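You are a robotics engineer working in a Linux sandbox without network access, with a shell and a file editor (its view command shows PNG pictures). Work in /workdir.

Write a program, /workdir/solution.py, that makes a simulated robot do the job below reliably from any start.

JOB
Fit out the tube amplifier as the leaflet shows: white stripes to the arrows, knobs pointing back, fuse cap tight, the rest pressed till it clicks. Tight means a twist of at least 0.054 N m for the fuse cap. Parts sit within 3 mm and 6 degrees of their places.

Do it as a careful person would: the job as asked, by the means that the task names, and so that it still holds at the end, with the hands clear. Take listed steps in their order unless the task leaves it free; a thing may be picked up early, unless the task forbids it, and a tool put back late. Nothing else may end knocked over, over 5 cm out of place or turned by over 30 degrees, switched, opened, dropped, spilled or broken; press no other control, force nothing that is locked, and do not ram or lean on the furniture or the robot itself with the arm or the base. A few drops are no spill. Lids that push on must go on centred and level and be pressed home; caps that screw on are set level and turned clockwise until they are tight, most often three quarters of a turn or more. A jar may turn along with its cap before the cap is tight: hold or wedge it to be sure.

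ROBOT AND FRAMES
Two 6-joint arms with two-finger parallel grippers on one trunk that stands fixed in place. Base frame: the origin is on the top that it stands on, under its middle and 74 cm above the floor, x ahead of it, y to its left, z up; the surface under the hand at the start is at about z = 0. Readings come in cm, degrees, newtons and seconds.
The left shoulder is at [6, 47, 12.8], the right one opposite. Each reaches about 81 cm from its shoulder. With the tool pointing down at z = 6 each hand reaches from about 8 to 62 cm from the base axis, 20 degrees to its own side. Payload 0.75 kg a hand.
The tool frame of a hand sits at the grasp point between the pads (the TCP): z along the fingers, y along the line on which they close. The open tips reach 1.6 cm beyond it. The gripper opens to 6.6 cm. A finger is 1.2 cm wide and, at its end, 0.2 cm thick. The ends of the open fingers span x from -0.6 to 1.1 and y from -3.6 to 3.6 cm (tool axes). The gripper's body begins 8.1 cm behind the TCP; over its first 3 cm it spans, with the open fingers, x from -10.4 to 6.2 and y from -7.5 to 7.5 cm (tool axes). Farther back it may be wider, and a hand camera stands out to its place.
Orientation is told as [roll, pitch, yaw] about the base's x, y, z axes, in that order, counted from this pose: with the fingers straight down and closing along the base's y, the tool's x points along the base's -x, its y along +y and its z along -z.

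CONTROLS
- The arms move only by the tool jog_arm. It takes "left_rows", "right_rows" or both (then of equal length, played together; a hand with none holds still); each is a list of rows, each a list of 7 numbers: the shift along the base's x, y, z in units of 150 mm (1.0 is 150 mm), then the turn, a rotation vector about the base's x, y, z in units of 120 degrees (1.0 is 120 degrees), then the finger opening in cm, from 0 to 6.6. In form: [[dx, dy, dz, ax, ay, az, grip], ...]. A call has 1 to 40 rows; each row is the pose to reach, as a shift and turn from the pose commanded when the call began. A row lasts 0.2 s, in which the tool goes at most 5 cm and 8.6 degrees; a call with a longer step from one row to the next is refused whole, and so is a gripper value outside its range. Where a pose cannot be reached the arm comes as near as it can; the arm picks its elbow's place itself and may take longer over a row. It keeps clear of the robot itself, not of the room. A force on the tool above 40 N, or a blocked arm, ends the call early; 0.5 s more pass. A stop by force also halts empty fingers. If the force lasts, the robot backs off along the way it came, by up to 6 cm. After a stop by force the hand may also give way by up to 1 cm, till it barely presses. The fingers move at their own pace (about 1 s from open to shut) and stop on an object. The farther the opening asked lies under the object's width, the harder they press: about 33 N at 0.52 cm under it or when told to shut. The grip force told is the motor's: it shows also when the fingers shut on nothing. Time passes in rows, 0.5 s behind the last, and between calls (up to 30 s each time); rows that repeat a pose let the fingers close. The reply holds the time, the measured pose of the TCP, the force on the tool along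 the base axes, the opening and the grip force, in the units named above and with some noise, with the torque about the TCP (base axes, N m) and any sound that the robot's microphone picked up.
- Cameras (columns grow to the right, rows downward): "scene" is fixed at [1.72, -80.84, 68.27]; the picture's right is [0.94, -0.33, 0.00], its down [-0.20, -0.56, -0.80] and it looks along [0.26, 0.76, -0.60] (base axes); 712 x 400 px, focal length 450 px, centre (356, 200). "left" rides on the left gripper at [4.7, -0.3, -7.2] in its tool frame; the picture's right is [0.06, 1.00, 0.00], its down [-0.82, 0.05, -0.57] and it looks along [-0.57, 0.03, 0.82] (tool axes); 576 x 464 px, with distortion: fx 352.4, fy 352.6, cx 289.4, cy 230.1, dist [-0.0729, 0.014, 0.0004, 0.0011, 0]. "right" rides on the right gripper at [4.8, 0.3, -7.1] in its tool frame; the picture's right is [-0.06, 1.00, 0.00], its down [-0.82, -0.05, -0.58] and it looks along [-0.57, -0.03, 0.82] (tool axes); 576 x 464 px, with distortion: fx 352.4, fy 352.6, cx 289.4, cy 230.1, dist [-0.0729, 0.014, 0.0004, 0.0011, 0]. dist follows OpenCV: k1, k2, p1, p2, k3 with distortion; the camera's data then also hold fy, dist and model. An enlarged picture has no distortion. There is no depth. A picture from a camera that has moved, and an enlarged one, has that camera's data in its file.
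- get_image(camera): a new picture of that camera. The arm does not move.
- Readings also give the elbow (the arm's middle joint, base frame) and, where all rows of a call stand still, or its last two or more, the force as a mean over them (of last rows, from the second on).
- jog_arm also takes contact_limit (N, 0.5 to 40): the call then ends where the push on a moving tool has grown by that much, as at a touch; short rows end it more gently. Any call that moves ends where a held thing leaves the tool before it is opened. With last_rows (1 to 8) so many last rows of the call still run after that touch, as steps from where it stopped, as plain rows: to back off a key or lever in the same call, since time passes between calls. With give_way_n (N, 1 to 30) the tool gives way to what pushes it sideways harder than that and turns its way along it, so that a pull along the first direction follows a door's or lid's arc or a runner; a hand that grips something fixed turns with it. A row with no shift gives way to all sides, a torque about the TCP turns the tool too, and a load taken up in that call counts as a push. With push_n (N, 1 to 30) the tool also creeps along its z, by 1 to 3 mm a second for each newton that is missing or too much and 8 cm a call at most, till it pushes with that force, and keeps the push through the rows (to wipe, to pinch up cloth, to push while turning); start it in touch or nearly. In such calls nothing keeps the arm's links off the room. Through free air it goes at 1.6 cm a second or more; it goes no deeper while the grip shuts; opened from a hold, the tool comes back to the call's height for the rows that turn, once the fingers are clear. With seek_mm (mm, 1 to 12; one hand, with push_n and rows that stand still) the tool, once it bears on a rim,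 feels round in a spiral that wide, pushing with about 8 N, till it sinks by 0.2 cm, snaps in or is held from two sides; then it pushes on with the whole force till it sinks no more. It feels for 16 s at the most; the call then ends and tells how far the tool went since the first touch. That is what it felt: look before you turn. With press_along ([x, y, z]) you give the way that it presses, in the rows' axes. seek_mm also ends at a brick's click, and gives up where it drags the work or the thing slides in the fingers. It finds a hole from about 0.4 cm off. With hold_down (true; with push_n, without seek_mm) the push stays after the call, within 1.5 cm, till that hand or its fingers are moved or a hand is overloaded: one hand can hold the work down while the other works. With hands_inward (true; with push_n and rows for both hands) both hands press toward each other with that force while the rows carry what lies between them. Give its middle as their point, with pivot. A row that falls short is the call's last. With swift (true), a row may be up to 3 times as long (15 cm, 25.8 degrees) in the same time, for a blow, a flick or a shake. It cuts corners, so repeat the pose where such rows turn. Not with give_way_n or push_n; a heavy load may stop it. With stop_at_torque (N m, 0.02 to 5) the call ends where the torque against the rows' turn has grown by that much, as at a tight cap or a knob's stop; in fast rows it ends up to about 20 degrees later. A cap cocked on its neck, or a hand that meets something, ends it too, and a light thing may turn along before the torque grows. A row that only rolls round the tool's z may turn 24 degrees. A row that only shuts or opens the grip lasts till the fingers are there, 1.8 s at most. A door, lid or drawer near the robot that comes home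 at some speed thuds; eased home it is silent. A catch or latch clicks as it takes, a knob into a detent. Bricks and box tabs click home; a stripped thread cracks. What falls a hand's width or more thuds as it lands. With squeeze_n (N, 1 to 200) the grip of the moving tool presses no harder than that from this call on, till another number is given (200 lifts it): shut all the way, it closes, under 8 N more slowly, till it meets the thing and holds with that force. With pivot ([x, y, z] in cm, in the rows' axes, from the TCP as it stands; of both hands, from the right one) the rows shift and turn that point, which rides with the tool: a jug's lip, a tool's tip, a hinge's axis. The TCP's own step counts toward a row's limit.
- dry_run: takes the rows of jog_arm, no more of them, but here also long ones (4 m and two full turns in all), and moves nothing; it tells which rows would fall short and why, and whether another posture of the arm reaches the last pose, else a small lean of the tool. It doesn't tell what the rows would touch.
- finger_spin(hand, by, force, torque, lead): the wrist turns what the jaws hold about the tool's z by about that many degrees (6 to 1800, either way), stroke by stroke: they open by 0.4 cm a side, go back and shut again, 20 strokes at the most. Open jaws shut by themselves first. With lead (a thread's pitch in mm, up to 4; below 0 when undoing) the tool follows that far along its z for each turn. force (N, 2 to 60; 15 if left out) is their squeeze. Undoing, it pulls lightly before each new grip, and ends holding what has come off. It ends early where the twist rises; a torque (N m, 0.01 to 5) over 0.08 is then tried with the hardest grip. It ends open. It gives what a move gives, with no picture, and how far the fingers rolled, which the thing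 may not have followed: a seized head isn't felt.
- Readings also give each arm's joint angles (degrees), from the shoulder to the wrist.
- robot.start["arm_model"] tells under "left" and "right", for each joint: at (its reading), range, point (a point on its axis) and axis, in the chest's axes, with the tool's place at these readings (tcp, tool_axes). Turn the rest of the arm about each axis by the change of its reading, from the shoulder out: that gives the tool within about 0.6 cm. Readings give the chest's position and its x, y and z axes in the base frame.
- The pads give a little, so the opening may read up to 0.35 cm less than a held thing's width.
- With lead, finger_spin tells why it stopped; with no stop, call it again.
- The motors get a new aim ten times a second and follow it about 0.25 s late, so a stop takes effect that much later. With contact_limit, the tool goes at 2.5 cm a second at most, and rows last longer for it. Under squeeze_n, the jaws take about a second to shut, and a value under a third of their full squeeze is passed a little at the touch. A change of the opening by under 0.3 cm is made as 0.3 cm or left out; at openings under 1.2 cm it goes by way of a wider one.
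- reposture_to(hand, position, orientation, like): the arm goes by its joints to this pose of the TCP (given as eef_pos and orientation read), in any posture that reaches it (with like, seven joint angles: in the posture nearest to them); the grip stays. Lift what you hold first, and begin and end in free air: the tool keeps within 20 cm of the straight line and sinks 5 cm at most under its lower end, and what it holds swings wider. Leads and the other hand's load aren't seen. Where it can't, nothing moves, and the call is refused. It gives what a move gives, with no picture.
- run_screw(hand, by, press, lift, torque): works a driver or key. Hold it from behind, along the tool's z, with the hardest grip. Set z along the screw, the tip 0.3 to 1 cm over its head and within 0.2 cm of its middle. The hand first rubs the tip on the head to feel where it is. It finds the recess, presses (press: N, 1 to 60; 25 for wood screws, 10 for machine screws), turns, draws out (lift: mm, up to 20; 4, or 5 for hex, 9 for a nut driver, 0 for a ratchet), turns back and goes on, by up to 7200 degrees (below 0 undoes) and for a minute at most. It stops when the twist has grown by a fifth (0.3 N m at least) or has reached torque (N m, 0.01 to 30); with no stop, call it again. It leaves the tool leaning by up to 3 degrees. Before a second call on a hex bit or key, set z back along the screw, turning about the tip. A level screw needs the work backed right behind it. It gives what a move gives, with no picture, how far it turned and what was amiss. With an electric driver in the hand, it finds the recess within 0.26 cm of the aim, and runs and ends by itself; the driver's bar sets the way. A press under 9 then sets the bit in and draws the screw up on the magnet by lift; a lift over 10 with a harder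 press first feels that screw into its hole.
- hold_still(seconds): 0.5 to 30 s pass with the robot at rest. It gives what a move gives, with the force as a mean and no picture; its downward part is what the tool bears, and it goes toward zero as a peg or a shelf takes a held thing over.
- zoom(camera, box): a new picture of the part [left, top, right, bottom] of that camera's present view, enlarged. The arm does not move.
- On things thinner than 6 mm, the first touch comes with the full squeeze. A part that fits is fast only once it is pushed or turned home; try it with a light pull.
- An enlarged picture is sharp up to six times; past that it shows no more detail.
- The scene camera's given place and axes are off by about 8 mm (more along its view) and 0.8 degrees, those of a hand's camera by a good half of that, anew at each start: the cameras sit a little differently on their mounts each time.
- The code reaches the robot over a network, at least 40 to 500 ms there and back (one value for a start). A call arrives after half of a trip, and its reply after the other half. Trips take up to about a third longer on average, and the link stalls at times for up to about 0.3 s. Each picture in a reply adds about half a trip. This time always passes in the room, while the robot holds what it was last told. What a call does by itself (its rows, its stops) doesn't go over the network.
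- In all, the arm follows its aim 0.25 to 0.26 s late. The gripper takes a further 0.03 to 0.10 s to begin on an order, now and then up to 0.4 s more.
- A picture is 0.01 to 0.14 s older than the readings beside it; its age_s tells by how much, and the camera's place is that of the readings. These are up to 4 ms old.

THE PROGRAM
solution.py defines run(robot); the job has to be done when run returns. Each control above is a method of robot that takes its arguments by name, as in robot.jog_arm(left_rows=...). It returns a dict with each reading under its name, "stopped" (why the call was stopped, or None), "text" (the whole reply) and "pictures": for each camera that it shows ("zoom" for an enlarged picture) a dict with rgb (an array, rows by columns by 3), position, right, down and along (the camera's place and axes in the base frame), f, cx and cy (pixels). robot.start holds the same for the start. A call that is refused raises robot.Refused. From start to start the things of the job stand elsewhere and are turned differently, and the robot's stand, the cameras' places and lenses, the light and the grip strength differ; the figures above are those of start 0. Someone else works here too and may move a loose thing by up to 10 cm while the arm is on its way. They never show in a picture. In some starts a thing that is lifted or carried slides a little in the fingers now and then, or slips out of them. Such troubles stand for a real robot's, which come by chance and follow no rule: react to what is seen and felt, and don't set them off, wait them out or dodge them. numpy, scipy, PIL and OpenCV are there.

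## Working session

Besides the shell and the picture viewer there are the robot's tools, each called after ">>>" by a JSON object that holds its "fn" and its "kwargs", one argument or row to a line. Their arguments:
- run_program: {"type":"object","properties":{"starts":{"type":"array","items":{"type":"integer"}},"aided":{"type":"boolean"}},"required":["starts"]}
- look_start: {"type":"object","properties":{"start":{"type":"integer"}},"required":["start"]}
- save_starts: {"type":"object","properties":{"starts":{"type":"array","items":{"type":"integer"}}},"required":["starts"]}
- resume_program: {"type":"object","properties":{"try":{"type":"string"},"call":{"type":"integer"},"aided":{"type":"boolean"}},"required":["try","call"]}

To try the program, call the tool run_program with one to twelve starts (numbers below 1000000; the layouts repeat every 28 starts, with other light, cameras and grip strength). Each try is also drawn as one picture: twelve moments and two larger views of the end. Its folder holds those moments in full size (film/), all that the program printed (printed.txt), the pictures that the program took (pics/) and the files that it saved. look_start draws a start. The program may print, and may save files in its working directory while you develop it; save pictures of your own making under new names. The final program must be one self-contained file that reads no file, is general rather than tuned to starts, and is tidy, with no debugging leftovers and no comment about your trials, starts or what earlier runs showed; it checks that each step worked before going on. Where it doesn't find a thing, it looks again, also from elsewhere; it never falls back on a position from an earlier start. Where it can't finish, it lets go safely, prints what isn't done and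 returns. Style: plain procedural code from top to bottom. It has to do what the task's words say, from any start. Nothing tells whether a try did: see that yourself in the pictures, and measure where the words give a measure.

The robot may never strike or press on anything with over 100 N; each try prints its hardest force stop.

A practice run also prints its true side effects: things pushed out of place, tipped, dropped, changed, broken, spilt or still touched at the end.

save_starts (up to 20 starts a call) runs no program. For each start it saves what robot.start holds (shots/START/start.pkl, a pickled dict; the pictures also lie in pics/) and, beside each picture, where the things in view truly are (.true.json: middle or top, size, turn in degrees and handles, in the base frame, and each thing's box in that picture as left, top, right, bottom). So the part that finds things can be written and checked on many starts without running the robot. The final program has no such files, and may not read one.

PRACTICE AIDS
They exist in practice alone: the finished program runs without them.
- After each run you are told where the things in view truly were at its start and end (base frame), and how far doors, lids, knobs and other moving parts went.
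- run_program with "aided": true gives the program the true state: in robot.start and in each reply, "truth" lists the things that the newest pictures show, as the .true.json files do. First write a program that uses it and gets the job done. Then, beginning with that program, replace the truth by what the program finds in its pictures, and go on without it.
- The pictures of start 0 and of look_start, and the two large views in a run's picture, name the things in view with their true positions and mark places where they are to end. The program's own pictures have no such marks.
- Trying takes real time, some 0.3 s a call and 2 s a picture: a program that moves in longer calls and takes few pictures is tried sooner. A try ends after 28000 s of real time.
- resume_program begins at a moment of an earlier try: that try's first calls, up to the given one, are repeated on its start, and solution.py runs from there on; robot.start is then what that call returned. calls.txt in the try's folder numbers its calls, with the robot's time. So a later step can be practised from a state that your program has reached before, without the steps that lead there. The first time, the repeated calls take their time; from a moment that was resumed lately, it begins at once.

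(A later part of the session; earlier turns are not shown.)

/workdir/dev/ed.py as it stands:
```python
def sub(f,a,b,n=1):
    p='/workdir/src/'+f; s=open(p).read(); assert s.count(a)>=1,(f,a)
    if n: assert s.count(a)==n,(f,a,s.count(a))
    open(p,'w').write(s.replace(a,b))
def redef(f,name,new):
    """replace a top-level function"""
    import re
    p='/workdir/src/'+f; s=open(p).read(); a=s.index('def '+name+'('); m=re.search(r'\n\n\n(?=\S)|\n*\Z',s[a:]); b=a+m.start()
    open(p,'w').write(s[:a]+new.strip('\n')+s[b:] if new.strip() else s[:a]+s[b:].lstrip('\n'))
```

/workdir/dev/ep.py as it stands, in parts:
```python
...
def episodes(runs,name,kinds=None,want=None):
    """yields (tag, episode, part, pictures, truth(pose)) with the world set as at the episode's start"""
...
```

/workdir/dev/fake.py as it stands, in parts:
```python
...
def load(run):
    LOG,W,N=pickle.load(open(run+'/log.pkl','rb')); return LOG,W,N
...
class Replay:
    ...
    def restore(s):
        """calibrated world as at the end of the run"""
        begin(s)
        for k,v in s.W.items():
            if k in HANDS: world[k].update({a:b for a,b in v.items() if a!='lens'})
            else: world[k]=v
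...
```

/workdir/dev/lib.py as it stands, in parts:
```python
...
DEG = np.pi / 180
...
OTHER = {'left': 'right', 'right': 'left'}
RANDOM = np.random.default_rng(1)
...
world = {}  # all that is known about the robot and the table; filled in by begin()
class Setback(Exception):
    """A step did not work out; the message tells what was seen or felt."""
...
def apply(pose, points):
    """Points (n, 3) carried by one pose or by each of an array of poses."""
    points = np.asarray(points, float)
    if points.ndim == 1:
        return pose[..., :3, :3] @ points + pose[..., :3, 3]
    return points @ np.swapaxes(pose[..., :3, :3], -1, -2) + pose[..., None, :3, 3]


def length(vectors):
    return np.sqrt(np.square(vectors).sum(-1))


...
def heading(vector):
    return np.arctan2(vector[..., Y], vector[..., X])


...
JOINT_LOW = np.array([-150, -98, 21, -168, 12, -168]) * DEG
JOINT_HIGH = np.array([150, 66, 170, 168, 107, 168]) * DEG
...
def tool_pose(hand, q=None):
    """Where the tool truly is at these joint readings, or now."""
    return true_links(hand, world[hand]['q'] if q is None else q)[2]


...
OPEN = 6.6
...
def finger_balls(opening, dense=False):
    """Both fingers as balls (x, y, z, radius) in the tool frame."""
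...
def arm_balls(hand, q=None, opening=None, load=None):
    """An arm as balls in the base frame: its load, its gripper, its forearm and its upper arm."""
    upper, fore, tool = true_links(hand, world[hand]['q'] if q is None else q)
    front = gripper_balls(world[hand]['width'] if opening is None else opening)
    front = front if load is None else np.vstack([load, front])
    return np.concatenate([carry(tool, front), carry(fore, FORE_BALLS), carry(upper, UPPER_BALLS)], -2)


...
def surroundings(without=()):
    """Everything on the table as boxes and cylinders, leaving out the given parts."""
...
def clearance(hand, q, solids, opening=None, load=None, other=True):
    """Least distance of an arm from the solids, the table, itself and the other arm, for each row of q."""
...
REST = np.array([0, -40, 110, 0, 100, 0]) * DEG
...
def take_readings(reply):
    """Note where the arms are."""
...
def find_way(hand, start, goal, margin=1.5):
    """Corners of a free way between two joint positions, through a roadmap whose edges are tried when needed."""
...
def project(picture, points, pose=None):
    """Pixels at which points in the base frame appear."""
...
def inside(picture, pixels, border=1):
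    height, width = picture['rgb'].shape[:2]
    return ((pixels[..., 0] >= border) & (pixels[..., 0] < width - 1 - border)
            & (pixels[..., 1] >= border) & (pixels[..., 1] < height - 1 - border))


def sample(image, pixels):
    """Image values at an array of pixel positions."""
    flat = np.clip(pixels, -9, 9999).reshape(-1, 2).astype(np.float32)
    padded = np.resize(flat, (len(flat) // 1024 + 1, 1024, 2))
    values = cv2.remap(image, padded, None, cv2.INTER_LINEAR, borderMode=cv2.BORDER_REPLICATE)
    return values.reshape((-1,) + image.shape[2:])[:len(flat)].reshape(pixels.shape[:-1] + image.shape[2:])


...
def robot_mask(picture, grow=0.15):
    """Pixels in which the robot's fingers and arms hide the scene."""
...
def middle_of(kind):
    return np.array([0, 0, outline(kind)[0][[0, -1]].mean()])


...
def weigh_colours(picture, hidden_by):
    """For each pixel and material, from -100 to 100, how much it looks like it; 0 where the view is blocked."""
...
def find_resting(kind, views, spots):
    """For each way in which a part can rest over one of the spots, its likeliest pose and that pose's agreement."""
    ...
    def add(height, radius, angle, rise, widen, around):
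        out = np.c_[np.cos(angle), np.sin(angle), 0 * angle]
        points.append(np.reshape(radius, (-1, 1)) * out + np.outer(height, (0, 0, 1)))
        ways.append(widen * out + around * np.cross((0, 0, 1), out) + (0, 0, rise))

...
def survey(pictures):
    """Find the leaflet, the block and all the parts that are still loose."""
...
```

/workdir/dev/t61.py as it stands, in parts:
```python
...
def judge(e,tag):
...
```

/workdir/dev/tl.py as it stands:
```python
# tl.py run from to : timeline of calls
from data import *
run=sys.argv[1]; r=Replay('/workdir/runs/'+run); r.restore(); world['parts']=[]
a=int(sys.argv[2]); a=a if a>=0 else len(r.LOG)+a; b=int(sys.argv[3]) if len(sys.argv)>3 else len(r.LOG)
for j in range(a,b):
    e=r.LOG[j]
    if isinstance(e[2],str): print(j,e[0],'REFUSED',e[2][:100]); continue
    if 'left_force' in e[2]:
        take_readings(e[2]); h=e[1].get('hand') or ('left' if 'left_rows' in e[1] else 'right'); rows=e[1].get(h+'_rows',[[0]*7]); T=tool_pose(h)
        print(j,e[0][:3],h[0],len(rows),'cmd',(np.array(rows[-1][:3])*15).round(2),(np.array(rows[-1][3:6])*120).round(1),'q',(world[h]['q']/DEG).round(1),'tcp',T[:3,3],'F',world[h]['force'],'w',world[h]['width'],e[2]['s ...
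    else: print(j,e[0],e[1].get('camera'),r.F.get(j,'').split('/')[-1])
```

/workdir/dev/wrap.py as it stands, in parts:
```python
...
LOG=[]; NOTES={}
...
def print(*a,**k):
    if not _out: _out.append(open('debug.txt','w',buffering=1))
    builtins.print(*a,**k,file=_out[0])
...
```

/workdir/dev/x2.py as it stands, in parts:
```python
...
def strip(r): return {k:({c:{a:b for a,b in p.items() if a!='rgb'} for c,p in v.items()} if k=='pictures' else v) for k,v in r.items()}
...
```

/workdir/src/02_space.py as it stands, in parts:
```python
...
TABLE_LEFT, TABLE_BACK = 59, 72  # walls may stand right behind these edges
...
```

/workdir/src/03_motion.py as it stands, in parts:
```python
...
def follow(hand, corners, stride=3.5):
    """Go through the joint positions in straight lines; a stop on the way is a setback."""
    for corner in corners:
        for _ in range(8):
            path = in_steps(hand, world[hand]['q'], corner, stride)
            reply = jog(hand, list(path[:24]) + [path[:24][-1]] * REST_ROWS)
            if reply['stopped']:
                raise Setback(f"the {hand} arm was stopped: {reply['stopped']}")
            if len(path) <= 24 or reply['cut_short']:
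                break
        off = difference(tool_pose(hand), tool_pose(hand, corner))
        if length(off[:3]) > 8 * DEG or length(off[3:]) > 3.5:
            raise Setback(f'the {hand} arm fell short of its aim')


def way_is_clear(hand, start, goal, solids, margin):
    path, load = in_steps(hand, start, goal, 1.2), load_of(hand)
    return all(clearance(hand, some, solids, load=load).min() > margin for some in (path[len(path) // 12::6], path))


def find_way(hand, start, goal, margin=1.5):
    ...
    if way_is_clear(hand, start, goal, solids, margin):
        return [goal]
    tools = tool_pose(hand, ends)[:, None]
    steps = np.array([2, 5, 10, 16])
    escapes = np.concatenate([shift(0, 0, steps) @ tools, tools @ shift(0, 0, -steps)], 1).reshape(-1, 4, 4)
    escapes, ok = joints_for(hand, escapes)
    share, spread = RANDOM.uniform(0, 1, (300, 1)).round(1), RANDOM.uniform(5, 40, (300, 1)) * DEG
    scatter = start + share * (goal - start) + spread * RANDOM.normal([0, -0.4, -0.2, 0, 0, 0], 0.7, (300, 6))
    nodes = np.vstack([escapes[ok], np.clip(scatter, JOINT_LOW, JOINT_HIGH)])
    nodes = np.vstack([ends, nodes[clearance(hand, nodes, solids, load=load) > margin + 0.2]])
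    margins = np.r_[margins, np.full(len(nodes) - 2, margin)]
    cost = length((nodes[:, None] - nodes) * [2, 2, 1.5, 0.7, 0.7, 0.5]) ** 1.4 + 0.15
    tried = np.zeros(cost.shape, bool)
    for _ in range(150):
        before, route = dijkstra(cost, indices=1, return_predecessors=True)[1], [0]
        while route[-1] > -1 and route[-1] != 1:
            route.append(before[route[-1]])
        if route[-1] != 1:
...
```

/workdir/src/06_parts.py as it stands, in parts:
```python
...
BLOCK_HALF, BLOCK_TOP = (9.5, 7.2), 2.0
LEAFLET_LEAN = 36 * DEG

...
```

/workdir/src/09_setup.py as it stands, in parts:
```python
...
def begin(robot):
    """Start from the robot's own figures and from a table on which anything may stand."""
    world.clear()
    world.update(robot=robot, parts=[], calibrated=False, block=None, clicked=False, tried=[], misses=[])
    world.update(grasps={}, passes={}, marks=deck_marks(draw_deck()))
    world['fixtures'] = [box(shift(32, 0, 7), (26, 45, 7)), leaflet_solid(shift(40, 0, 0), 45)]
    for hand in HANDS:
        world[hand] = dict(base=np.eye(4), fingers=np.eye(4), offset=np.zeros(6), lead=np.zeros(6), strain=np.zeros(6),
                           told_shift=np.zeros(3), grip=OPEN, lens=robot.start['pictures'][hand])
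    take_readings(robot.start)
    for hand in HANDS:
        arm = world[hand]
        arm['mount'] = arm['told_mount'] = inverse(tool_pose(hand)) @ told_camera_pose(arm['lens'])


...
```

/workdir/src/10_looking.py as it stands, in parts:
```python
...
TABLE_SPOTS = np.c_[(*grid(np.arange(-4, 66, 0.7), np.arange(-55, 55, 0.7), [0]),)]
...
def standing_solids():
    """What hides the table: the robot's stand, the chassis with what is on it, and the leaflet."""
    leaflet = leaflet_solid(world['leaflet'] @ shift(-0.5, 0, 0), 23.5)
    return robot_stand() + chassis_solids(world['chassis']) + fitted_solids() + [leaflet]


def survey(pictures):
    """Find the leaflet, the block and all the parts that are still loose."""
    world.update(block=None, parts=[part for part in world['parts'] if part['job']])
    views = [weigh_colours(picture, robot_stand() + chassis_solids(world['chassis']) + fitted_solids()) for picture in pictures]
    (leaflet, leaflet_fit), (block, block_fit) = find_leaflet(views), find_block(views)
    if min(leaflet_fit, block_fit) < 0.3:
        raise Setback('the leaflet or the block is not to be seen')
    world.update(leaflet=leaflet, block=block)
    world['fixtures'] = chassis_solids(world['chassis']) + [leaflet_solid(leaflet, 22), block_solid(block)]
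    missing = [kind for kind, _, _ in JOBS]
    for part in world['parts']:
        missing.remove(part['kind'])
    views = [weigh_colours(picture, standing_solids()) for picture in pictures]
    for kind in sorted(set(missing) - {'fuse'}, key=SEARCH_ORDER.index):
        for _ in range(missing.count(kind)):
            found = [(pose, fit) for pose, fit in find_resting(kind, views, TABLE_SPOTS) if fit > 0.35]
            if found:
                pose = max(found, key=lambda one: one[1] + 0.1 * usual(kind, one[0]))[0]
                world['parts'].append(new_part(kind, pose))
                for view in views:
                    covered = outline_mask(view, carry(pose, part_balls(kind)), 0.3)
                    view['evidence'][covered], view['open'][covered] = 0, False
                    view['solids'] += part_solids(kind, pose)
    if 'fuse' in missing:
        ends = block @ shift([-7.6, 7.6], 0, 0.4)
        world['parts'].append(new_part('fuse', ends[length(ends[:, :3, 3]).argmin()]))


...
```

View /workdir/view/a.png

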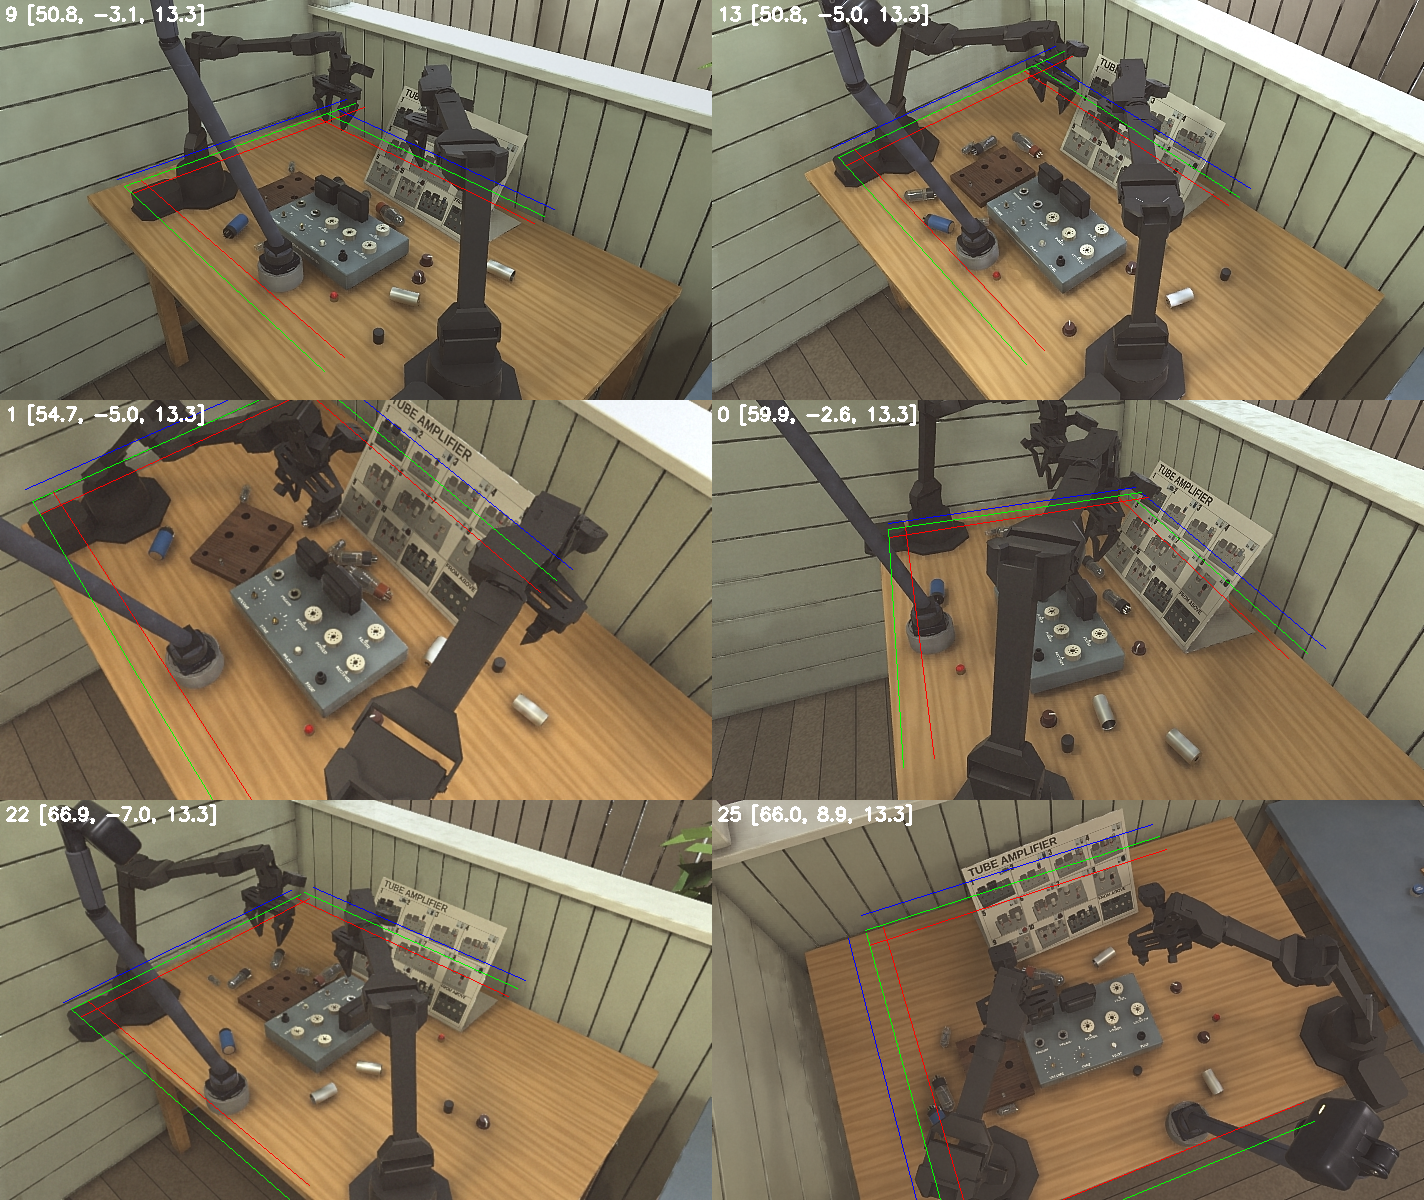

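```bash
cd /workdir/dev; cat fake.py | head -50; cat ed.py; cat build.sh; grep -n "TABLE_BACK\|TABLE_SPOTS" ../src/*; cat > t66.py <<'E'
from data import *
import time
for run in ('041_start92','041_start93','041_start97'):
    r=Replay('/workdir/runs/'+run); r.restore(); world.setdefault('back',62)
    q=world['left']['q']; print(run,(q/DEG).round(),tool_pose('left')[:3,3].round(),clearance('left',q[None],surroundings()))
    res=[]
    for k in range(6):
        t=time.time(); w=find_way('left',q,REST); res.append((None if w is None else len(w),round(time.time()-t,1)))
    print(res)
E
OMP_NUM_THREADS=1 python3 t66.py
```

```text
"""offline robots: Ideal (kinematics only) and Replay (recorded replies)"""
import pickle, cv2, glob, numpy as np, sys, time
sys.path.insert(0,'/workdir/dev')
import lib
from lib import *
np.set_printoptions(precision=2,suppress=True,linewidth=190)
def load(run):
    LOG,W,N=pickle.load(open(run+'/log.pkl','rb')); return LOG,W,N
def rgbs(run):
    return sorted(f for f in glob.glob(run+'/pics/*.png') if not f.split('/')[-1].startswith('000_'))
def picfiles(run,LOG):
    F=sorted(rgbs(run),key=lambda f:int(f.split('/')[-1].split('_')[0])); I=[i for i,e in enumerate(LOG) if e[0] in('get_image','zoom') and isinstance(e[2],dict)]
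    return dict(zip(I,F[len(F)-len(I):]))
class Refused(Exception): pass
class Replay:
    Refused=Refused
    def __init__(s,run):
        s.LOG,s.W,s.N=load(run); s.i=0; s.F=picfiles(run,s.LOG); s.start=s.LOG[0][2]
        for c,p in s.start.get('pictures',{}).items():
            f=glob.glob(f'{run}/pics/000_{c}.png'); p['rgb']=cv2.imread(f[0])[:,:,::-1].copy() if f else np.zeros((464,576,3),np.uint8)
    def reply(s,i):
        r=s.LOG[i][2]
        if i in s.F: r=dict(r,pictures={c:dict(p,rgb=cv2.imread(s.F[i])[:,:,::-1].copy()) for c,p in r['pictures'].items()})
        return r
    def __getattr__(s,name):
        def call(**kw):
            s.i+=1
            if s.i>=len(s.LOG) or s.LOG[s.i][0]!=name: raise SystemExit(f'replay diverges at {s.i}: {name}')
            if isinstance(s.LOG[s.i][2],str): raise Refused(s.LOG[s.i][2])
            return s.reply(s.i)
        return call
    def restore(s):
        """calibrated world as at the end of the run"""
        begin(s)
        for k,v in s.W.items():
            if k in HANDS: world[k].update({a:b for a,b in v.items() if a!='lens'})
            else: world[k]=v
    def picture(s,i):
        j=i
        while s.LOG[j][0] in('get_image','zoom','dry_run') or isinstance(s.LOG[j][2],str): j-=1
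        take_readings(s.LOG[j][2]); s.i=i-1; e=s.LOG[i]
        p=take_picture(e[1]['camera']) if e[0]=='get_image' else take_picture(e[1]['camera'],np.zeros(3),1)
        p['index']=i; return p
class Ideal:
    Refused=Refused
    def __init__(s,n=0):
        s.start=pickle.load(open(f'/workdir/shots/{n}/start.pkl','rb')); s.state=dict(s.start); s.calls=0; s.rows=0
    def jog_arm(s,**kw):
        s.calls+=1
        for h in HANDS:
def sub(f,a,b,n=1):
    p='/workdir/src/'+f; s=open(p).read(); assert s.count(a)>=1,(f,a)
    if n: assert s.count(a)==n,(f,a,s.count(a))
    open(p,'w').write(s.replace(a,b))
def redef(f,name,new):
    """replace a top-level function"""
    import re
    p='/workdir/src/'+f; s=open(p).read(); a=s.index('def '+name+'('); m=re.search(r'\n\n\n(?=\S)|\n*\Z',s[a:]); b=a+m.start()
    open(p,'w').write(s[:a]+new.strip('\n')+s[b:] if new.strip() else s[:a]+s[b:].lstrip('\n'))
#!/bin/bash
# build.sh [experiment.py|-]  (no argument: the final program, without the lines marked DEBUG)
cd /workdir
cat src/*.py > dev/lib0.py
(cat dev/lib0.py; echo "
def checkpoint(name): pass
def truth_of(part): return None
def dif(a,b): return (difference(a,b)/[DEG,DEG,DEG,1,1,1]).round(2)
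def describe(G): return ''") > dev/lib.py
if [ -z "$1" ]; then grep -v '# DEBUG' dev/lib0.py > solution.py; elif [ "$1" = "-" ]; then cat dev/lib0.py dev/wrap.py > solution.py; else cat dev/lib0.py "$1" dev/wrap.py > solution.py; fi
python3 -c "import ast;ast.parse(open('solution.py').read())" && wc -l solution.py
../src/02_space.py:11:TABLE_LEFT, TABLE_BACK = 59, 72  # walls may stand right behind these edges
../src/02_space.py:123:        walls = np.minimum(np.minimum(TABLE_BACK - balls[..., X], TABLE_LEFT - balls[..., Y]), balls[..., Z]) - balls[..., 3]
../src/10_looking.py:3:TABLE_SPOTS = np.c_[(*grid(np.arange(-4, 66, 0.7), np.arange(-55, 55, 0.7), [0]),)]
../src/10_looking.py:36:            found = [(pose, fit) for pose, fit in find_resting(kind, views, TABLE_SPOTS) if fit > 0.35]
../src/10_looking.py:115:        near = length(TABLE_SPOTS[:, :2] - apply(part['pose'], middle_of(kind))[:2]) < 2.2
../src/10_looking.py:116:        guesses = find_resting(kind, views, TABLE_SPOTS[near])
../src/12_handling.py:92:    spots = TABLE_SPOTS[(np.abs(TABLE_SPOTS[:, :2] - (28, 0)) < (22, 32)).all(1)]
041_start92 [  1. -40. 110.  -0. 100.   1.] [22. 47. 30.] [3.86]
[(1, 0.0), (1, 0.0), (1, 0.0), (1, 0.0), (1, 0.0), (1, 0.0)]
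041_start93 [-133.   41.   57.   57.   94. -137.] [-16.  -1.  16.] [2.11]
[(None, 0.6), (None, 0.6), (None, 0.7), (None, 0.6), (None, 0.7), (None, 0.7)]
041_start97 [ -0. -40. 111.   0. 100.  -0.] [23. 48. 30.] [4.]
[(1, 0.0), (1, 0.0), (1, 0.0), (1, 0.0), (1, 0.0), (1, 0.0)]
```

```bash
cd /workdir; for r in 92 97; do echo $r; tail -32 runs/041_start$r/debug.txt | cut -c1-170; done
```

```text
92
  hover right 0.4 [ 75.   8.  99.   1.  73. 119.]
cap: there is no free way for the left arm
== cap 1
  hover right 0.4 [ 75.   8.  99.   1.  73. 119.]
cap: there is no free way for the left arm
== cap 2
  set down [ 40.8 -10.9   0. ] 1.0
cap: there is no free way for the left arm
== cap 3
  hover right 0.4 [ 75.   8.  99.   1.  73. 119.]
cap: there is no free way for the left arm
== cap 4
  set down [ 40.8 -14.4   0. ] 1.0
cap: there is no free way for the left arm
== letting go 0
  set down [42.2 -7.4  0. ] 1.0
letting go: there is no free way for the left arm
== letting go 1
  set down [42.9 -9.5  0. ] 1.0
letting go: there is no free way for the left arm
== letting go 2
  set down [ 37.3 -10.9   0. ] 1.0
letting go: there is no free way for the left arm
== letting go 3
  set down [42.2 -8.1  0. ] 1.0
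letting go: there is no free way for the left arm
== letting go 4
  set down [40.1 -7.4  0. ] 1.0
  held 0.75 None [1.35 0.38 0.13 0.03 0.   0.08] [ 0.03  0.02 -0.04] t0 y-47
   0.91:-0(0.19) 0.36:1(0.15) 0.06:0(0.10) 0.06:8(0.13) 
Not done: cap, jewel, knob, knob
calls 826 cpu 95
97
checkpoint hover11 call 1214
   2.64:0(0.15) 
   1.51:2 1.09:-0(0.10) 0.80:1 0.53:1 
     dab [-0. -0.] [-0.02  0.01  0.53]
  [1228 jog_arm] None heard: snap
   0.53:1 0.19:1 0.11:5 0.08:12 0.09:10 0.08:16 0.06:18 -0.02:19 CLICK
  stands 0.83 [-0.86 -0.32 -2.58  0.05  0.02 -0.01] [0.15 0.13 0.01] t0 y-92
checkpoint job12 call 1238
== knob 0
  rest fit 0.85 [ 0.    0.21 -0.02] t0 y-43
  pick right h1.4/t15/a105 1.2 1.1
  relook 0.82 [ 0.02 -0.02  0.01]
  hover right 0.5 [ 84.  29.  73.  -3.  92. -14.]
knob: there is no free way for the left arm
== knob 1
  hover right 0.5 [ 84.  29.  73.  -3.  92. -14.]
knob: there is no free way for the left arm
== knob 2
  set down [37.3 -7.4  0. ] 1.0
knob: there is no free way for the left arm
== knob 3
  hover right 0.5 [ 84.  29.  73.  -3.  92. -14.]
knob: there is no free way for the left arm
== knob 4
  set down [37.3 -1.1  0. ] 1.0
knob: there is no free way for the left arm
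== letting go 0
  set down [36.6 -1.8  0. ] 1.0
  held 0.87 4.0 [-1.19 -0.29 -0.57  0.03  0.03  0.11] [ 0.13 -0.02 -0.09] t1 y79
   0.84:-1 0.34:1 0.12:1(0.14) 0.06:7(0.24) 0.07:7 0.05:9 
Not done: knob
calls 1309 cpu 119
```

```bash
cd /workdir/dev; cp -r ../src ../backup/src_7; cat > t66.py <<'E'
from ep import *
import time
seen=set()
for tag,e,part,P,truth in episodes('041* 040*','measure_held',want=lambda e:e['error'] and 'free way' in e['error']):
    world.setdefault('back',66)
    h=OTHER[part['holder']]
    if P: 
        for k,(q,w) in P[-1]['stance'].items(): world[k]['q']=q; world[k]['width']=w
    q=world[h]['q']; key=(tag[:6],tuple((q/DEG/5).round()))
    if key in seen: continue
    seen.add(key)
    res=[]
    for k in range(8):
        t=time.time(); w=find_way(h,q,REST); res.append((None if w is None else len(w)))
    print(tag,len(P),h,(q/DEG).round(),tool_pose(h)[:3,3].round(),clearance(h,q[None],surroundings()),res,round(time.time()-t,1))
E
OMP_NUM_THREADS=1 python3 t66.py
```

```text
040/72:647 3 right [ 90.  13. 110. -68.  51.  97.] [20. -1. 12.] [3.79] [3, 3, 2, 3, 4, 3, 3, 3] 0.1
041/92:766 3 left [-133.   32.   89.   83.   82.  148.] [-11.  -1.  16.] [2.42] [None, None, 5, None, None, None, 5, None] 0.7
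041/93:873 3 left [-132.   40.   58.   58.   94. -137.] [-16.  -1.  16.] [2.15] [None, None, None, None, None, None, None, None] 0.7
041/97:1260 3 left [-125.   30.  104.   67.   98.  -33.] [-0.  8. 12.] [2.33] [None, 7, None, None, 5, None, None, None] 0.6
```

```bash
cd /workdir/dev; python3 - <<'E'
from ed import *
sub('03_motion.py',"""    nodes = np.vstack([escapes[ok], np.clip(scatter, JOINT_LOW, JOINT_HIGH)])
""","""    folding = RANDOM.uniform(0, 1, (100, 1, 6)).round(1) * (0, 1, 1, 1, 1, 1)
    folding[::2, :, 1:3] = 1
    nodes = np.vstack([escapes[ok], np.clip(scatter, JOINT_LOW, JOINT_HIGH), *(ends + folding * (REST - ends))])
""")
sub('02_space.py',"TABLE_LEFT, TABLE_BACK = 59, 72  # walls may stand right behind these edges","TABLE_LEFT = 59  # a wall may stand right behind this edge")
sub('02_space.py',"TABLE_BACK - balls","world['back'] - balls")
sub('09_setup.py',"calibrated=False, block=None,","calibrated=False, back=62, block=None,")
sub('10_looking.py',"    world.update(leaflet=leaflet, block=block)\n","    world.update(leaflet=leaflet, block=block, back=leaflet[X, 3] + LEAFLET_DEPTH)\n")
sub('10_looking.py',"            found = [(pose, fit) for pose, fit in find_resting(kind, views, TABLE_SPOTS) if fit > 0.35]\n","            found = [(pose, fit) for pose, fit in find_resting(kind, views, spots) if fit > 0.35]\n")
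sub('10_looking.py',"    views = [weigh_colours(picture, standing_solids()) for picture in pictures]\n","    views = [weigh_colours(picture, standing_solids()) for picture in pictures]\n    spots = TABLE_SPOTS[TABLE_SPOTS[:, X] < world['back'] - 6]\n")
sub('06_parts.py',"LEAFLET_LEAN = 36 * DEG","LEAFLET_LEAN, LEAFLET_DEPTH = 36 * DEG, 21  # it stands with its back to the wall")
E
./build.sh -; OMP_NUM_THREADS=1 python3 t66.py
```

```text
2395 solution.py
040/72:647 3 right [ 90.  13. 110. -68.  51.  97.] [20. -1. 12.] [3.79] [3, 3, 3, 3, 2, 3, 3, 3] 0.4
041/92:766 3 left [-133.   32.   89.   83.   82.  148.] [-11.  -1.  16.] [2.42] [None, 4, 5, 5, 4, 5, None, None] 0.9
041/93:873 3 left [-132.   40.   58.   58.   94. -137.] [-16.  -1.  16.] [2.15] [None, None, None, None, None, None, None, None] 0.8
041/97:1260 3 left [-125.   30.  104.   67.   98.  -33.] [-0.  8. 12.] [2.33] [None, None, None, None, None, None, None, None] 0.8
```

```bash
cd /workdir/dev; python3 - <<'E'
from ed import *
sub('03_motion.py',"""    folding = RANDOM.uniform(0, 1, (100, 1, 6)).round(1) * (0, 1, 1, 1, 1, 1)
    folding[::2, :, 1:3] = 1
    nodes = np.vstack([escapes[ok], np.clip(scatter, JOINT_LOW, JOINT_HIGH), *(ends + folding * (REST - ends))])
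""","""    nodes = np.vstack([escapes[ok], np.clip(scatter, JOINT_LOW, JOINT_HIGH)])
""")
sub('03_motion.py',"""    for corner in corners:
        for _ in range(8):
""","""    for corner in corners:
        world[hand]['trail'].append(world[hand]['q'])
        for _ in range(8):
""")
redef('03_motion.py','travel','''
def back_up(hand):
    """Take back the last leg that an arm has travelled, if that is still free; tells whether it was."""
    trail = world[hand]['trail']
    if not trail or not way_is_clear(hand, world[hand]['q'], trail[-1], surroundings(), 0.7):
        return False
    follow(hand, trail[-1:])
    del trail[-2:]
    return True


def travel(hand, goal):
    """Go to a joint position round whatever is in the way; if need be, the other arm makes room or this one backs up."""
    for attempt in range(10):
        way = find_way(hand, world[hand]['q'], goal)
        if way is not None:
            follow(hand, way)
            return
        if np.abs(world[OTHER[hand]]['q'] - REST).max() > 5 * DEG and goal is not REST:
            travel(OTHER[hand], REST)
        elif attempt > 1:
            back_up(hand)
    raise Setback(f'there is no free way for the {hand} arm')
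''')
sub('09_setup.py',"told_shift=np.zeros(3), grip=OPEN,","told_shift=np.zeros(3), grip=OPEN, trail=[],")
E
grep -n "def back_up" -A 9 ../src/03_motion.py
```

```text
153:def back_up(hand):
154-    """Take back the last leg that an arm has travelled, if that is still free; tells whether it was."""
155-    trail = world[hand]['trail']
156-    if not trail or not way_is_clear(hand, world[hand]['q'], trail[-1], surroundings(), 0.7):
157-        return False
158-    follow(hand, trail[-1:])
159-    del trail[-2:]
160-    return True
161-
162-
```

```bash
cd /workdir/dev; python3 - <<'E'
from ed import *
redef('03_motion.py','back_up','''
def back_up(hand):
    """Take back the last leg that an arm has travelled, if that is still free."""
    trail = world[hand]['trail']
    if trail and way_is_clear(hand, world[hand]['q'], trail[-1], surroundings(), 0.7):
        follow(hand, trail[-1:])
        del trail[-2:]
''')
E
./build.sh -; grep -n -B3 -A6 "no longer" ../runs/041_start109/debug.txt | cut -c1-150; grep -n -B2 -A4 "no longer" ../runs/041_start91/debug.txt | cut -c1-150; grep -n -B3 -A6 "would meet" ../runs/041_start94/debug.txt | cut -c1-250; cat t58.py
```

```text
2405 solution.py
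156-   0.25:2 0.19:10 0.19:7 0.18:10 0.17:16 0.16:19 0.16:23 0.14:25 -0.09:26 CLICK
157-checkpoint job8 call 879
158-== fuse 0
159:fuse: the fuse is no longer where it was seen
160-== fuse 1
161:fuse: the fuse is no longer where it was seen
162-== fuse 2
163-  rest fit 0.73 [ 0.19  0.28 -0.07] t0 y-90
164-  pick left h3.2/t0/a30 1.2 1.1
165-  relook 0.88 [-0.06  0.19 -0.02]
166-  hover left 0.7 [-69.  26.  73.   1.  84.  81.]
167-  held 0.79 None [-0.01 -0.12 -0.08 -0.07 -0.03 -0.01] [-0.06  0.06  0.03] t0 y87
--
173-  stands 0.76 [ 0.18 -0.61 -0.    0.09  0.07 -0.14] [-0.18  0.12  0.14] t0 y87
174-checkpoint job9 call 1022
175-== cap 0
176:cap: the cap is no longer where it was seen
177-== cap 1
178:cap: the cap is no longer where it was seen
179-== cap 2
180-  rest fit 0.8 [-0.03  0.07  0.06] t0 y-103
181-  pick left h2.0/t0/a165 1.2 0.7
182-  relook 0.87 [-0.04 -0.1  -0.02]
183-  hover left 0.4 [-69.  26.  72.   0.  84. -23.]
184-  held 0.75 None [-1.86 -0.49 -0.31 -0.    0.03 -0.  ] [-0.05  0.05  0.01] t0 y38
120-checkpoint job7 call 601
121-== shield 0
122:shield: the shield is no longer where it was seen
123-== shield 1
124-  rest fit 0.78 [0.02 0.02 0.07] t90 y3
125-  pick left h1.0/t120/a180 1.2 4.4
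126-  relook 0.78 [-0.03 -0.05 -0.06]
219-  pick right h1.4/t0/a345 1.2 0.8
220-  relook 0.85 [-0.   -0.1   0.02]
221-  hover right 0.3 [66. 25. 78. -2. 75. 80.]
222:  [1138 jog_arm] None left hand out of reach, approached as far as the arm can: row 3 (row 3: the arm would meet the other arm; short by 0.5 cm and 3.0 degrees)
223-knob: the left arm fell short of its aim
224-== knob 1
225:  [1141 jog_arm] None right hand out of reach, approached as far as the arm can: row 1 (row 1: the arm would meet the other arm; short by 1.9 cm and 1.0 degrees)
226-  hover right 0.3 [66. 25. 78. -2. 75. 80.]
227-  held 0.78 3.5 [ 1.18 -0.86  0.42 -0.08 -0.01 -0.04] [0.07 0.17 0.05] t1 y-90
228-checkpoint hover12 call 1153
229-   2.55:-0(0.27) 
230-   1.45:-1(0.11) 1.13:0 0.88:1 0.62:1 
231-     dab [-0. -0.] [ 0.   -0.03  0.62]
from ep import *
import lib
for tag,e,part,P,truth in episodes(sys.argv[1],'measure_resting',sys.argv[2].split() or None):
    Q=list(P)
    def vp(*a,**k):
        if not Q: raise Setback('more pictures wanted')
        return Q.pop(0)
    lib.view_part=vp; lib.nearest_hand=lambda p:'left'; lib.print=lambda *a:out.append(a[1]); out=[]
    try: measure_resting(part); print(tag,part['kind'],out,truth(part['kind'],part['pose']))
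    except Setback as x: print(tag,x)
```

```bash
cd /workdir/dev; cat > t67.py <<'E'
from ep import *
import lib
ims=[]
for tag,e,part,P,truth in episodes('041_start109 041_start91','measure_resting',want=lambda e:e['error']):
    print(tag,part['kind'],part['pose'][:3,3].round(1),part['pose'][Z,Z].round(2),truth(part['kind'],part['pose']),[p['pose'][:3,3].round() for p in P])
    row=[]
    for p in P[:2]:
        im=p['rgb'][:,:,::-1].copy(); c=project(p,apply(part['pose'],middle_of(part['kind']))).astype(int); cv2.circle(im,tuple(c.tolist()),4,(0,255,0),-1)
        row.append(cv2.resize(im,(320,258)))
    ims.append(np.vstack(row))
cv2.imwrite('/workdir/view/a.png',np.hstack(ims))
E
rm -f ../view/a.png; OMP_NUM_THREADS=1 python3 t67.py; python3 tl.py 041_start94 1133 1142 | cut -c1-170
```

```text
041/109:879 fuse [21.9 34.9  0.4] 1.0 (array([1.  , 3.84, 0.  ]), 0, 0) [array([22., 45., 18.]), array([16., 24., 17.])]
041/109:927 fuse [28.4 28.5  0.4] 1.0 (array([-5.54, 10.19,  0.  ]), 0, 0) [array([24., 37., 19.]), array([16., 21., 14.])]
041/109:1022 cap [ 58.1 -54.2   2.7] -0.99 (array([-41.31,  60.22,   0.06]), 0, 174) [array([ 46., -54.,  16.]), array([ 58., -40.,  14.])]
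041/109:1067 cap [ 60.6 -56.1   1.1] 0.0 (array([-43.23,  60.83,   0.27]), 0, 90) [array([ 60., -55.,  20.]), array([ 60., -71.,  10.])]
041/91:601 shield [50.   1.6  1.4] 0.0 (array([-0.04,  0.1 , -0.  ]), 90, 4) [array([50., -1., 20.]), array([50., 15., 11.])]
1133 jog r 12 cmd [ 3.09 21.44  7.73] [ 8.1  1.3 35.3] q [65.7  8.1 97.4  5.7 66.8 94.6] tcp [20.89 -8.37 13.97] F [-1.  -2.3 -1. ] w 2.37  
1134 jog r 8 cmd [ 4.47  4.81 -3.21] [-9.  -6.4 17.1] q [66.5 25.2 78.1 -2.6 75.4 80.2] tcp [25.3  -3.77 10.54] F [-1.7 -3.5 -0.3] w 2.37  
1135 jog l 23 cmd [ -3.15 -43.74  -2.12] [  3.4 -12.1 -73.6] q [-76.6   9.   71.7   9.9  83.4  -1.7] tcp [19.96  3.64 27.27] F [-0.1  3.1 -1.1] w 6.59  
1136 jog l 6 cmd [-3.38  0.12 -4.98] [11.  -2.   1.8] q [-83.1  14.1  72.6  15.1  88.5  -8. ] tcp [16.68  3.46 22.98] F [-0.8  0.5  0.8] w 6.59  
1137 zoom left 1207_zoom.png
1138 jog l 10 cmd [-2.45 -0.83 -4.4 ] [-3.9 -9.5 36.8] q [-86.   17.5  72.3  19.   90.7 -26.5] tcp [15.69  3.14 21.02] F [ 0.   3.1 -1.4] w 6.59  
1139 jog l 8 cmd [0. 0. 0.] [0. 0. 0.] q [-86.   17.5  72.4  19.   90.6 -26.6] tcp [15.68  3.12 21.03] F [ 0.2  3.1 -0.9] w 6.59  
1140 jog r 8 cmd [0. 0. 0.] [0. 0. 0.] q [66.6 25.4 77.7 -2.6 75.4 80.1] tcp [25.25 -3.59 10.56] F [-0.8 -1.1 -1. ] w 2.37  
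1141 jog r 13 cmd [ 0.09 -0.4   8.1 ] [ 1.1 -0.5 -0.7] q [66.6 25.4 77.7 -2.6 75.4 80.1] tcp [25.25 -3.59 10.56] F [-0.1 -1.1 -0.1] w 2.37  
```

View /workdir/view/a.png

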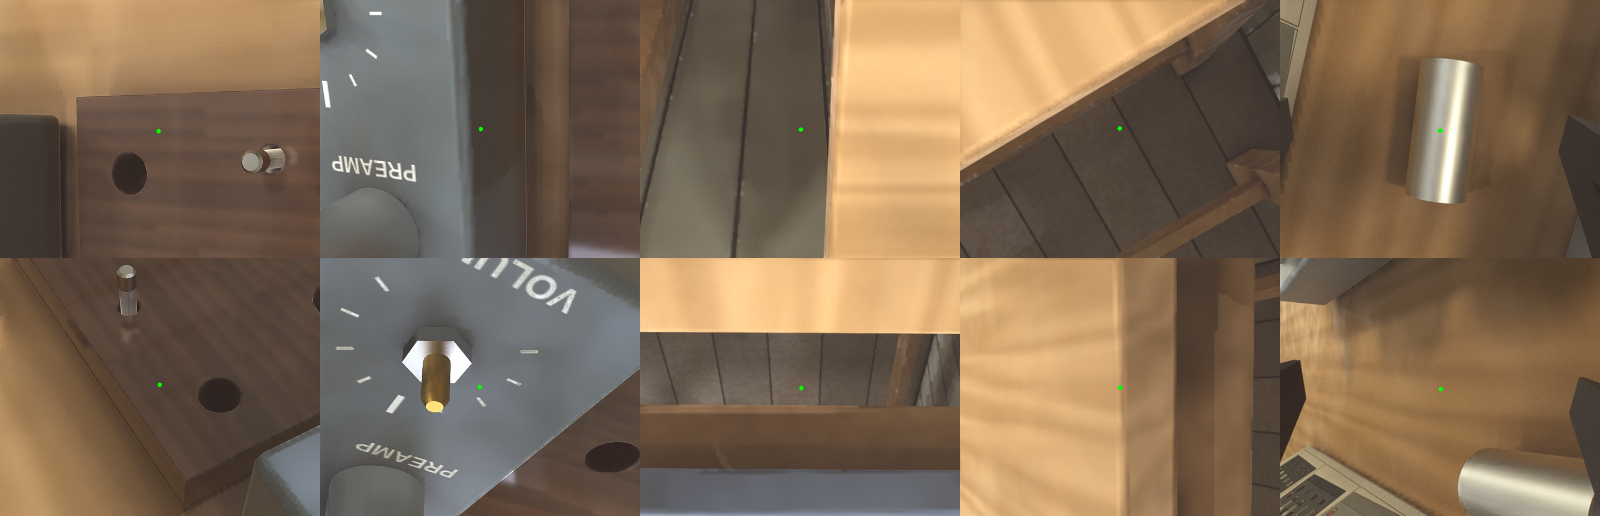

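```bash
cd /workdir/dev; cat t61.py; cat > t68.py <<'E'
from data import *
r=Replay('/workdir/runs/041_start94'); r.restore(); world['parts']=[]
take_readings(r.LOG[1139][2])
a,b=arm_balls('left'),arm_balls('right')
d=length(a[:,None,:3]-b[None,:,:3])-a[:,None,3]-b[None,:,3]
nf=len(finger_balls(1))
for k in np.argsort(d.ravel())[:6]:
    i,j=np.unravel_index(k,d.shape); print(d[i,j].round(2),i-nf,a[i].round(1),j-nf,b[j].round(1))
import glob,re
for f in sorted(glob.glob('/workdir/runs/0[34]*/debug.txt')):
    for l in open(f):
        if 'would meet' in l or 'out of reach' in l: print(f[14:-10],l.strip()[:30],re.findall(r'\(row.*',l)[:1])
E
python3 t68.py | cut -c1-170
```

```text
from ep import *
import lib
KIND={'fil':'capacitor','bro':'rectifier','bla':'power','sma':'preamp','tub':'shield','fus':'cap','pil':'jewel','poi':'knob','gla':'fuse'}
def judge(e,tag):
    r=world['robot']; ch=[t for x in r.LOG if isinstance(x[2],dict) for t in x[2].get('truth') or [] if 'chassis' in t['name']][0]
    M=world['chassis']@shift(-.1,.3,0)@inverse(shift(*ch['centre'][:2],0)@turn(Z,ch['yaw']*DEG)); T={}
    for p in e['pictures']:
        for t in r.LOG[p['call']][2].get('truth') or []:
            if t['name'][:3] in KIND: T[t['name'],tuple(np.round(t['centre']))]=t
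    out=[]; fitted=[p for p in world['parts'] if p['job']]; used=set()
    for t in T.values():
        k=KIND[t['name'][:3]]; at=apply(M,t['centre']); c=[p for p in world['parts'] if p['kind']==k]
        d=[length(apply(p['pose'],middle_of(k))-at) for p in c]
        if not c or min(d)>2.5: out.append(f'MISS {k}{at.round()} t{t["tilt"]}'); continue
        p=c[np.argmin(d)]; used.add(id(p)); ax=(M@turn(Z,t['yaw']*DEG)@turn(Y,t['tilt']*DEG))[:3,2]; a=abs(np.arccos(np.clip(p['pose'][2,2],-1,1))/DEG-t['tilt'])
        if k in('shield','fuse'): a=min(a,180-a)
        if min(d)>1 or a>25: out.append(f'{k} off {min(d):.1f}/{a:.0f}')
    out+=[f'FALSE {p["kind"]}{p["pose"][:3,3].round()}' for p in world['parts'] if id(p) not in used and not p['job']]
    print(tag,len(T),'; '.join(out),flush=True)
if __name__=='__main__':
  for tag,e,part,P,truth in episodes(sys.argv[1],'survey'):
    try: survey(P); judge(e,tag)
    except Setback as x: print(tag,x)
1.55 10 [15.9 -4.6 33.1  2.9] 15 [23.7 -7.2 31.4  4. ]
2.22 10 [15.9 -4.6 33.1  2.9] 16 [ 22.1 -10.7  32.3   3.7]
2.43 9 [14.7 -5.4 32.5  2.9] 15 [23.7 -7.2 31.4  4. ]
2.6 9 [14.7 -5.4 32.5  2.9] 16 [ 22.1 -10.7  32.3   3.7]
2.76 10 [15.9 -4.6 33.1  2.9] 14 [25.3 -3.6 30.5  4.2]
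3.92 9 [14.7 -5.4 32.5  2.9] 14 [25.3 -3.6 30.5  4.2]
041_start94 [1138 jog_arm] None left hand  ['(row 3: the arm would meet the other arm; short by 0.5 cm and 3.0 degrees)']
041_start94 [1141 jog_arm] None right hand ['(row 1: the arm would meet the other arm; short by 1.9 cm and 1.0 degrees)']
```

```bash
cd /workdir/dev; cat > t69.py <<'E'
from t61 import *
import lib
def topview(P,tag):
    xs,ys=np.arange(70,-12,-.125),np.arange(66,-66,-.125); S=np.stack(np.broadcast_arrays(xs[:,None],ys[None],0),-1).astype(float)
    best=np.full(S.shape[:2],1e9); out=np.zeros(S.shape[:2]+(3,),np.uint8)
    for p in P:
        px=project(p,S); ok=inside(p,px)&~(sample(robot_mask(p).astype(np.uint8),px)>0); d=np.where(ok,length(S[...,:2]-p['pose'][:2,3]),1e9)
        m=d<best; best[m]=d[m]; out[m]=sample(p['rgb'],px)[m][:,::-1]
    def pt(p): return (int((66-p[1])*8),int((70-p[0])*8))
    b=apply(world['block'],[(9.5,7.2,2),(9.5,-7.2,2),(-9.5,-7.2,2),(-9.5,7.2,2)]); cv2.polylines(out,[np.array([pt(p) for p in b])],True,(0,255,0))
    for p in world['parts']:
        if not p['job']: c=pt(apply(p['pose'],middle_of(p['kind']))); cv2.circle(out,c,3,(255,0,255),-1); cv2.putText(out,p['kind'][:4],c,0,.45,(255,255,255))
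    cv2.putText(out,tag,(5,15),0,.6,(0,255,255)); return out
if __name__=='__main__':
  ims=[]
  for tag,e,part,P,truth in episodes(sys.argv[1],'survey'):
    world.setdefault('back',62)
    fb=lib.find_block
    def f(v): r=fb(v); print('block',r[0][:2,3].round(1),round(heading(r[0][:3,0])/DEG),round(r[1],2)); return r
    lib.find_block=f
    survey(P); lib.find_block=fb; judge(e,tag); ims.append(cv2.resize(topview(P,tag),None,fx=.7,fy=.7,interpolation=cv2.INTER_AREA))
  ims=(ims+[0*ims[0]]*3)[:4]
  cv2.imwrite('/workdir/view/a.png',np.vstack([np.hstack(ims[:2]),np.hstack(ims[2:])]))
E
rm -f ../view/a.png; OMP_NUM_THREADS=1 python3 t69.py 041_start109; grep -o '"name": "drilled[^}]*' ../shots/25/pics/000_scene.true.json | head -c 300; python3 -c "
import json
d=json.load(open('/workdir/shots/25/pics/000_scene.true.json')); d=d if isinstance(d,list) else d['things']
print([(t['name'][:8],t['centre'],t['yaw']) for t in d if t['name'][:3] in('dri','gla','fus','amp')])"
```

```text
block [30.3 38.7] 1 0.4
041/109:80 13 MISS cap[17.  6.  1.] t0; FALSE cap[ 61. -57.   1.]
block [28.6 36.1] 90 0.42
041/109:927 13 MISS fuse[23. 39.  2.] t0; FALSE fuse[29. 29.  0.]
block [30.3 38.6] 2 0.52
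041/109:971 13 MISS cap[17.  6.  1.] t0; FALSE cap[ 58. -54.   3.]
block [30.6 38.5] 1 0.43
041/109:1067 13 MISS cap[17.  6.  1.] t0; FALSE cap[ 61. -56.   1.]
block [29.7 36.2] 17 0.32
041/109:1109 13 
"name": "drilled tube block", "centre": [29.5, 38.5, 1.0], "size": [14.4, 19.0, 2.0], "yaw": -90.0, "tilt": 0, "foot_top_z": [0.0, 2.0], "box": [243, 234, 323, 314]
[('amplifie', [30.2, 13.4, 5.9], -91.0), ('fuse cap', [16.2, 5.8, 1.4], -103.0), ('drilled ', [29.5, 38.5, 1.0], -90.0), ('amplifie', [66.0, 8.9, 13.3], -86.0)]
```

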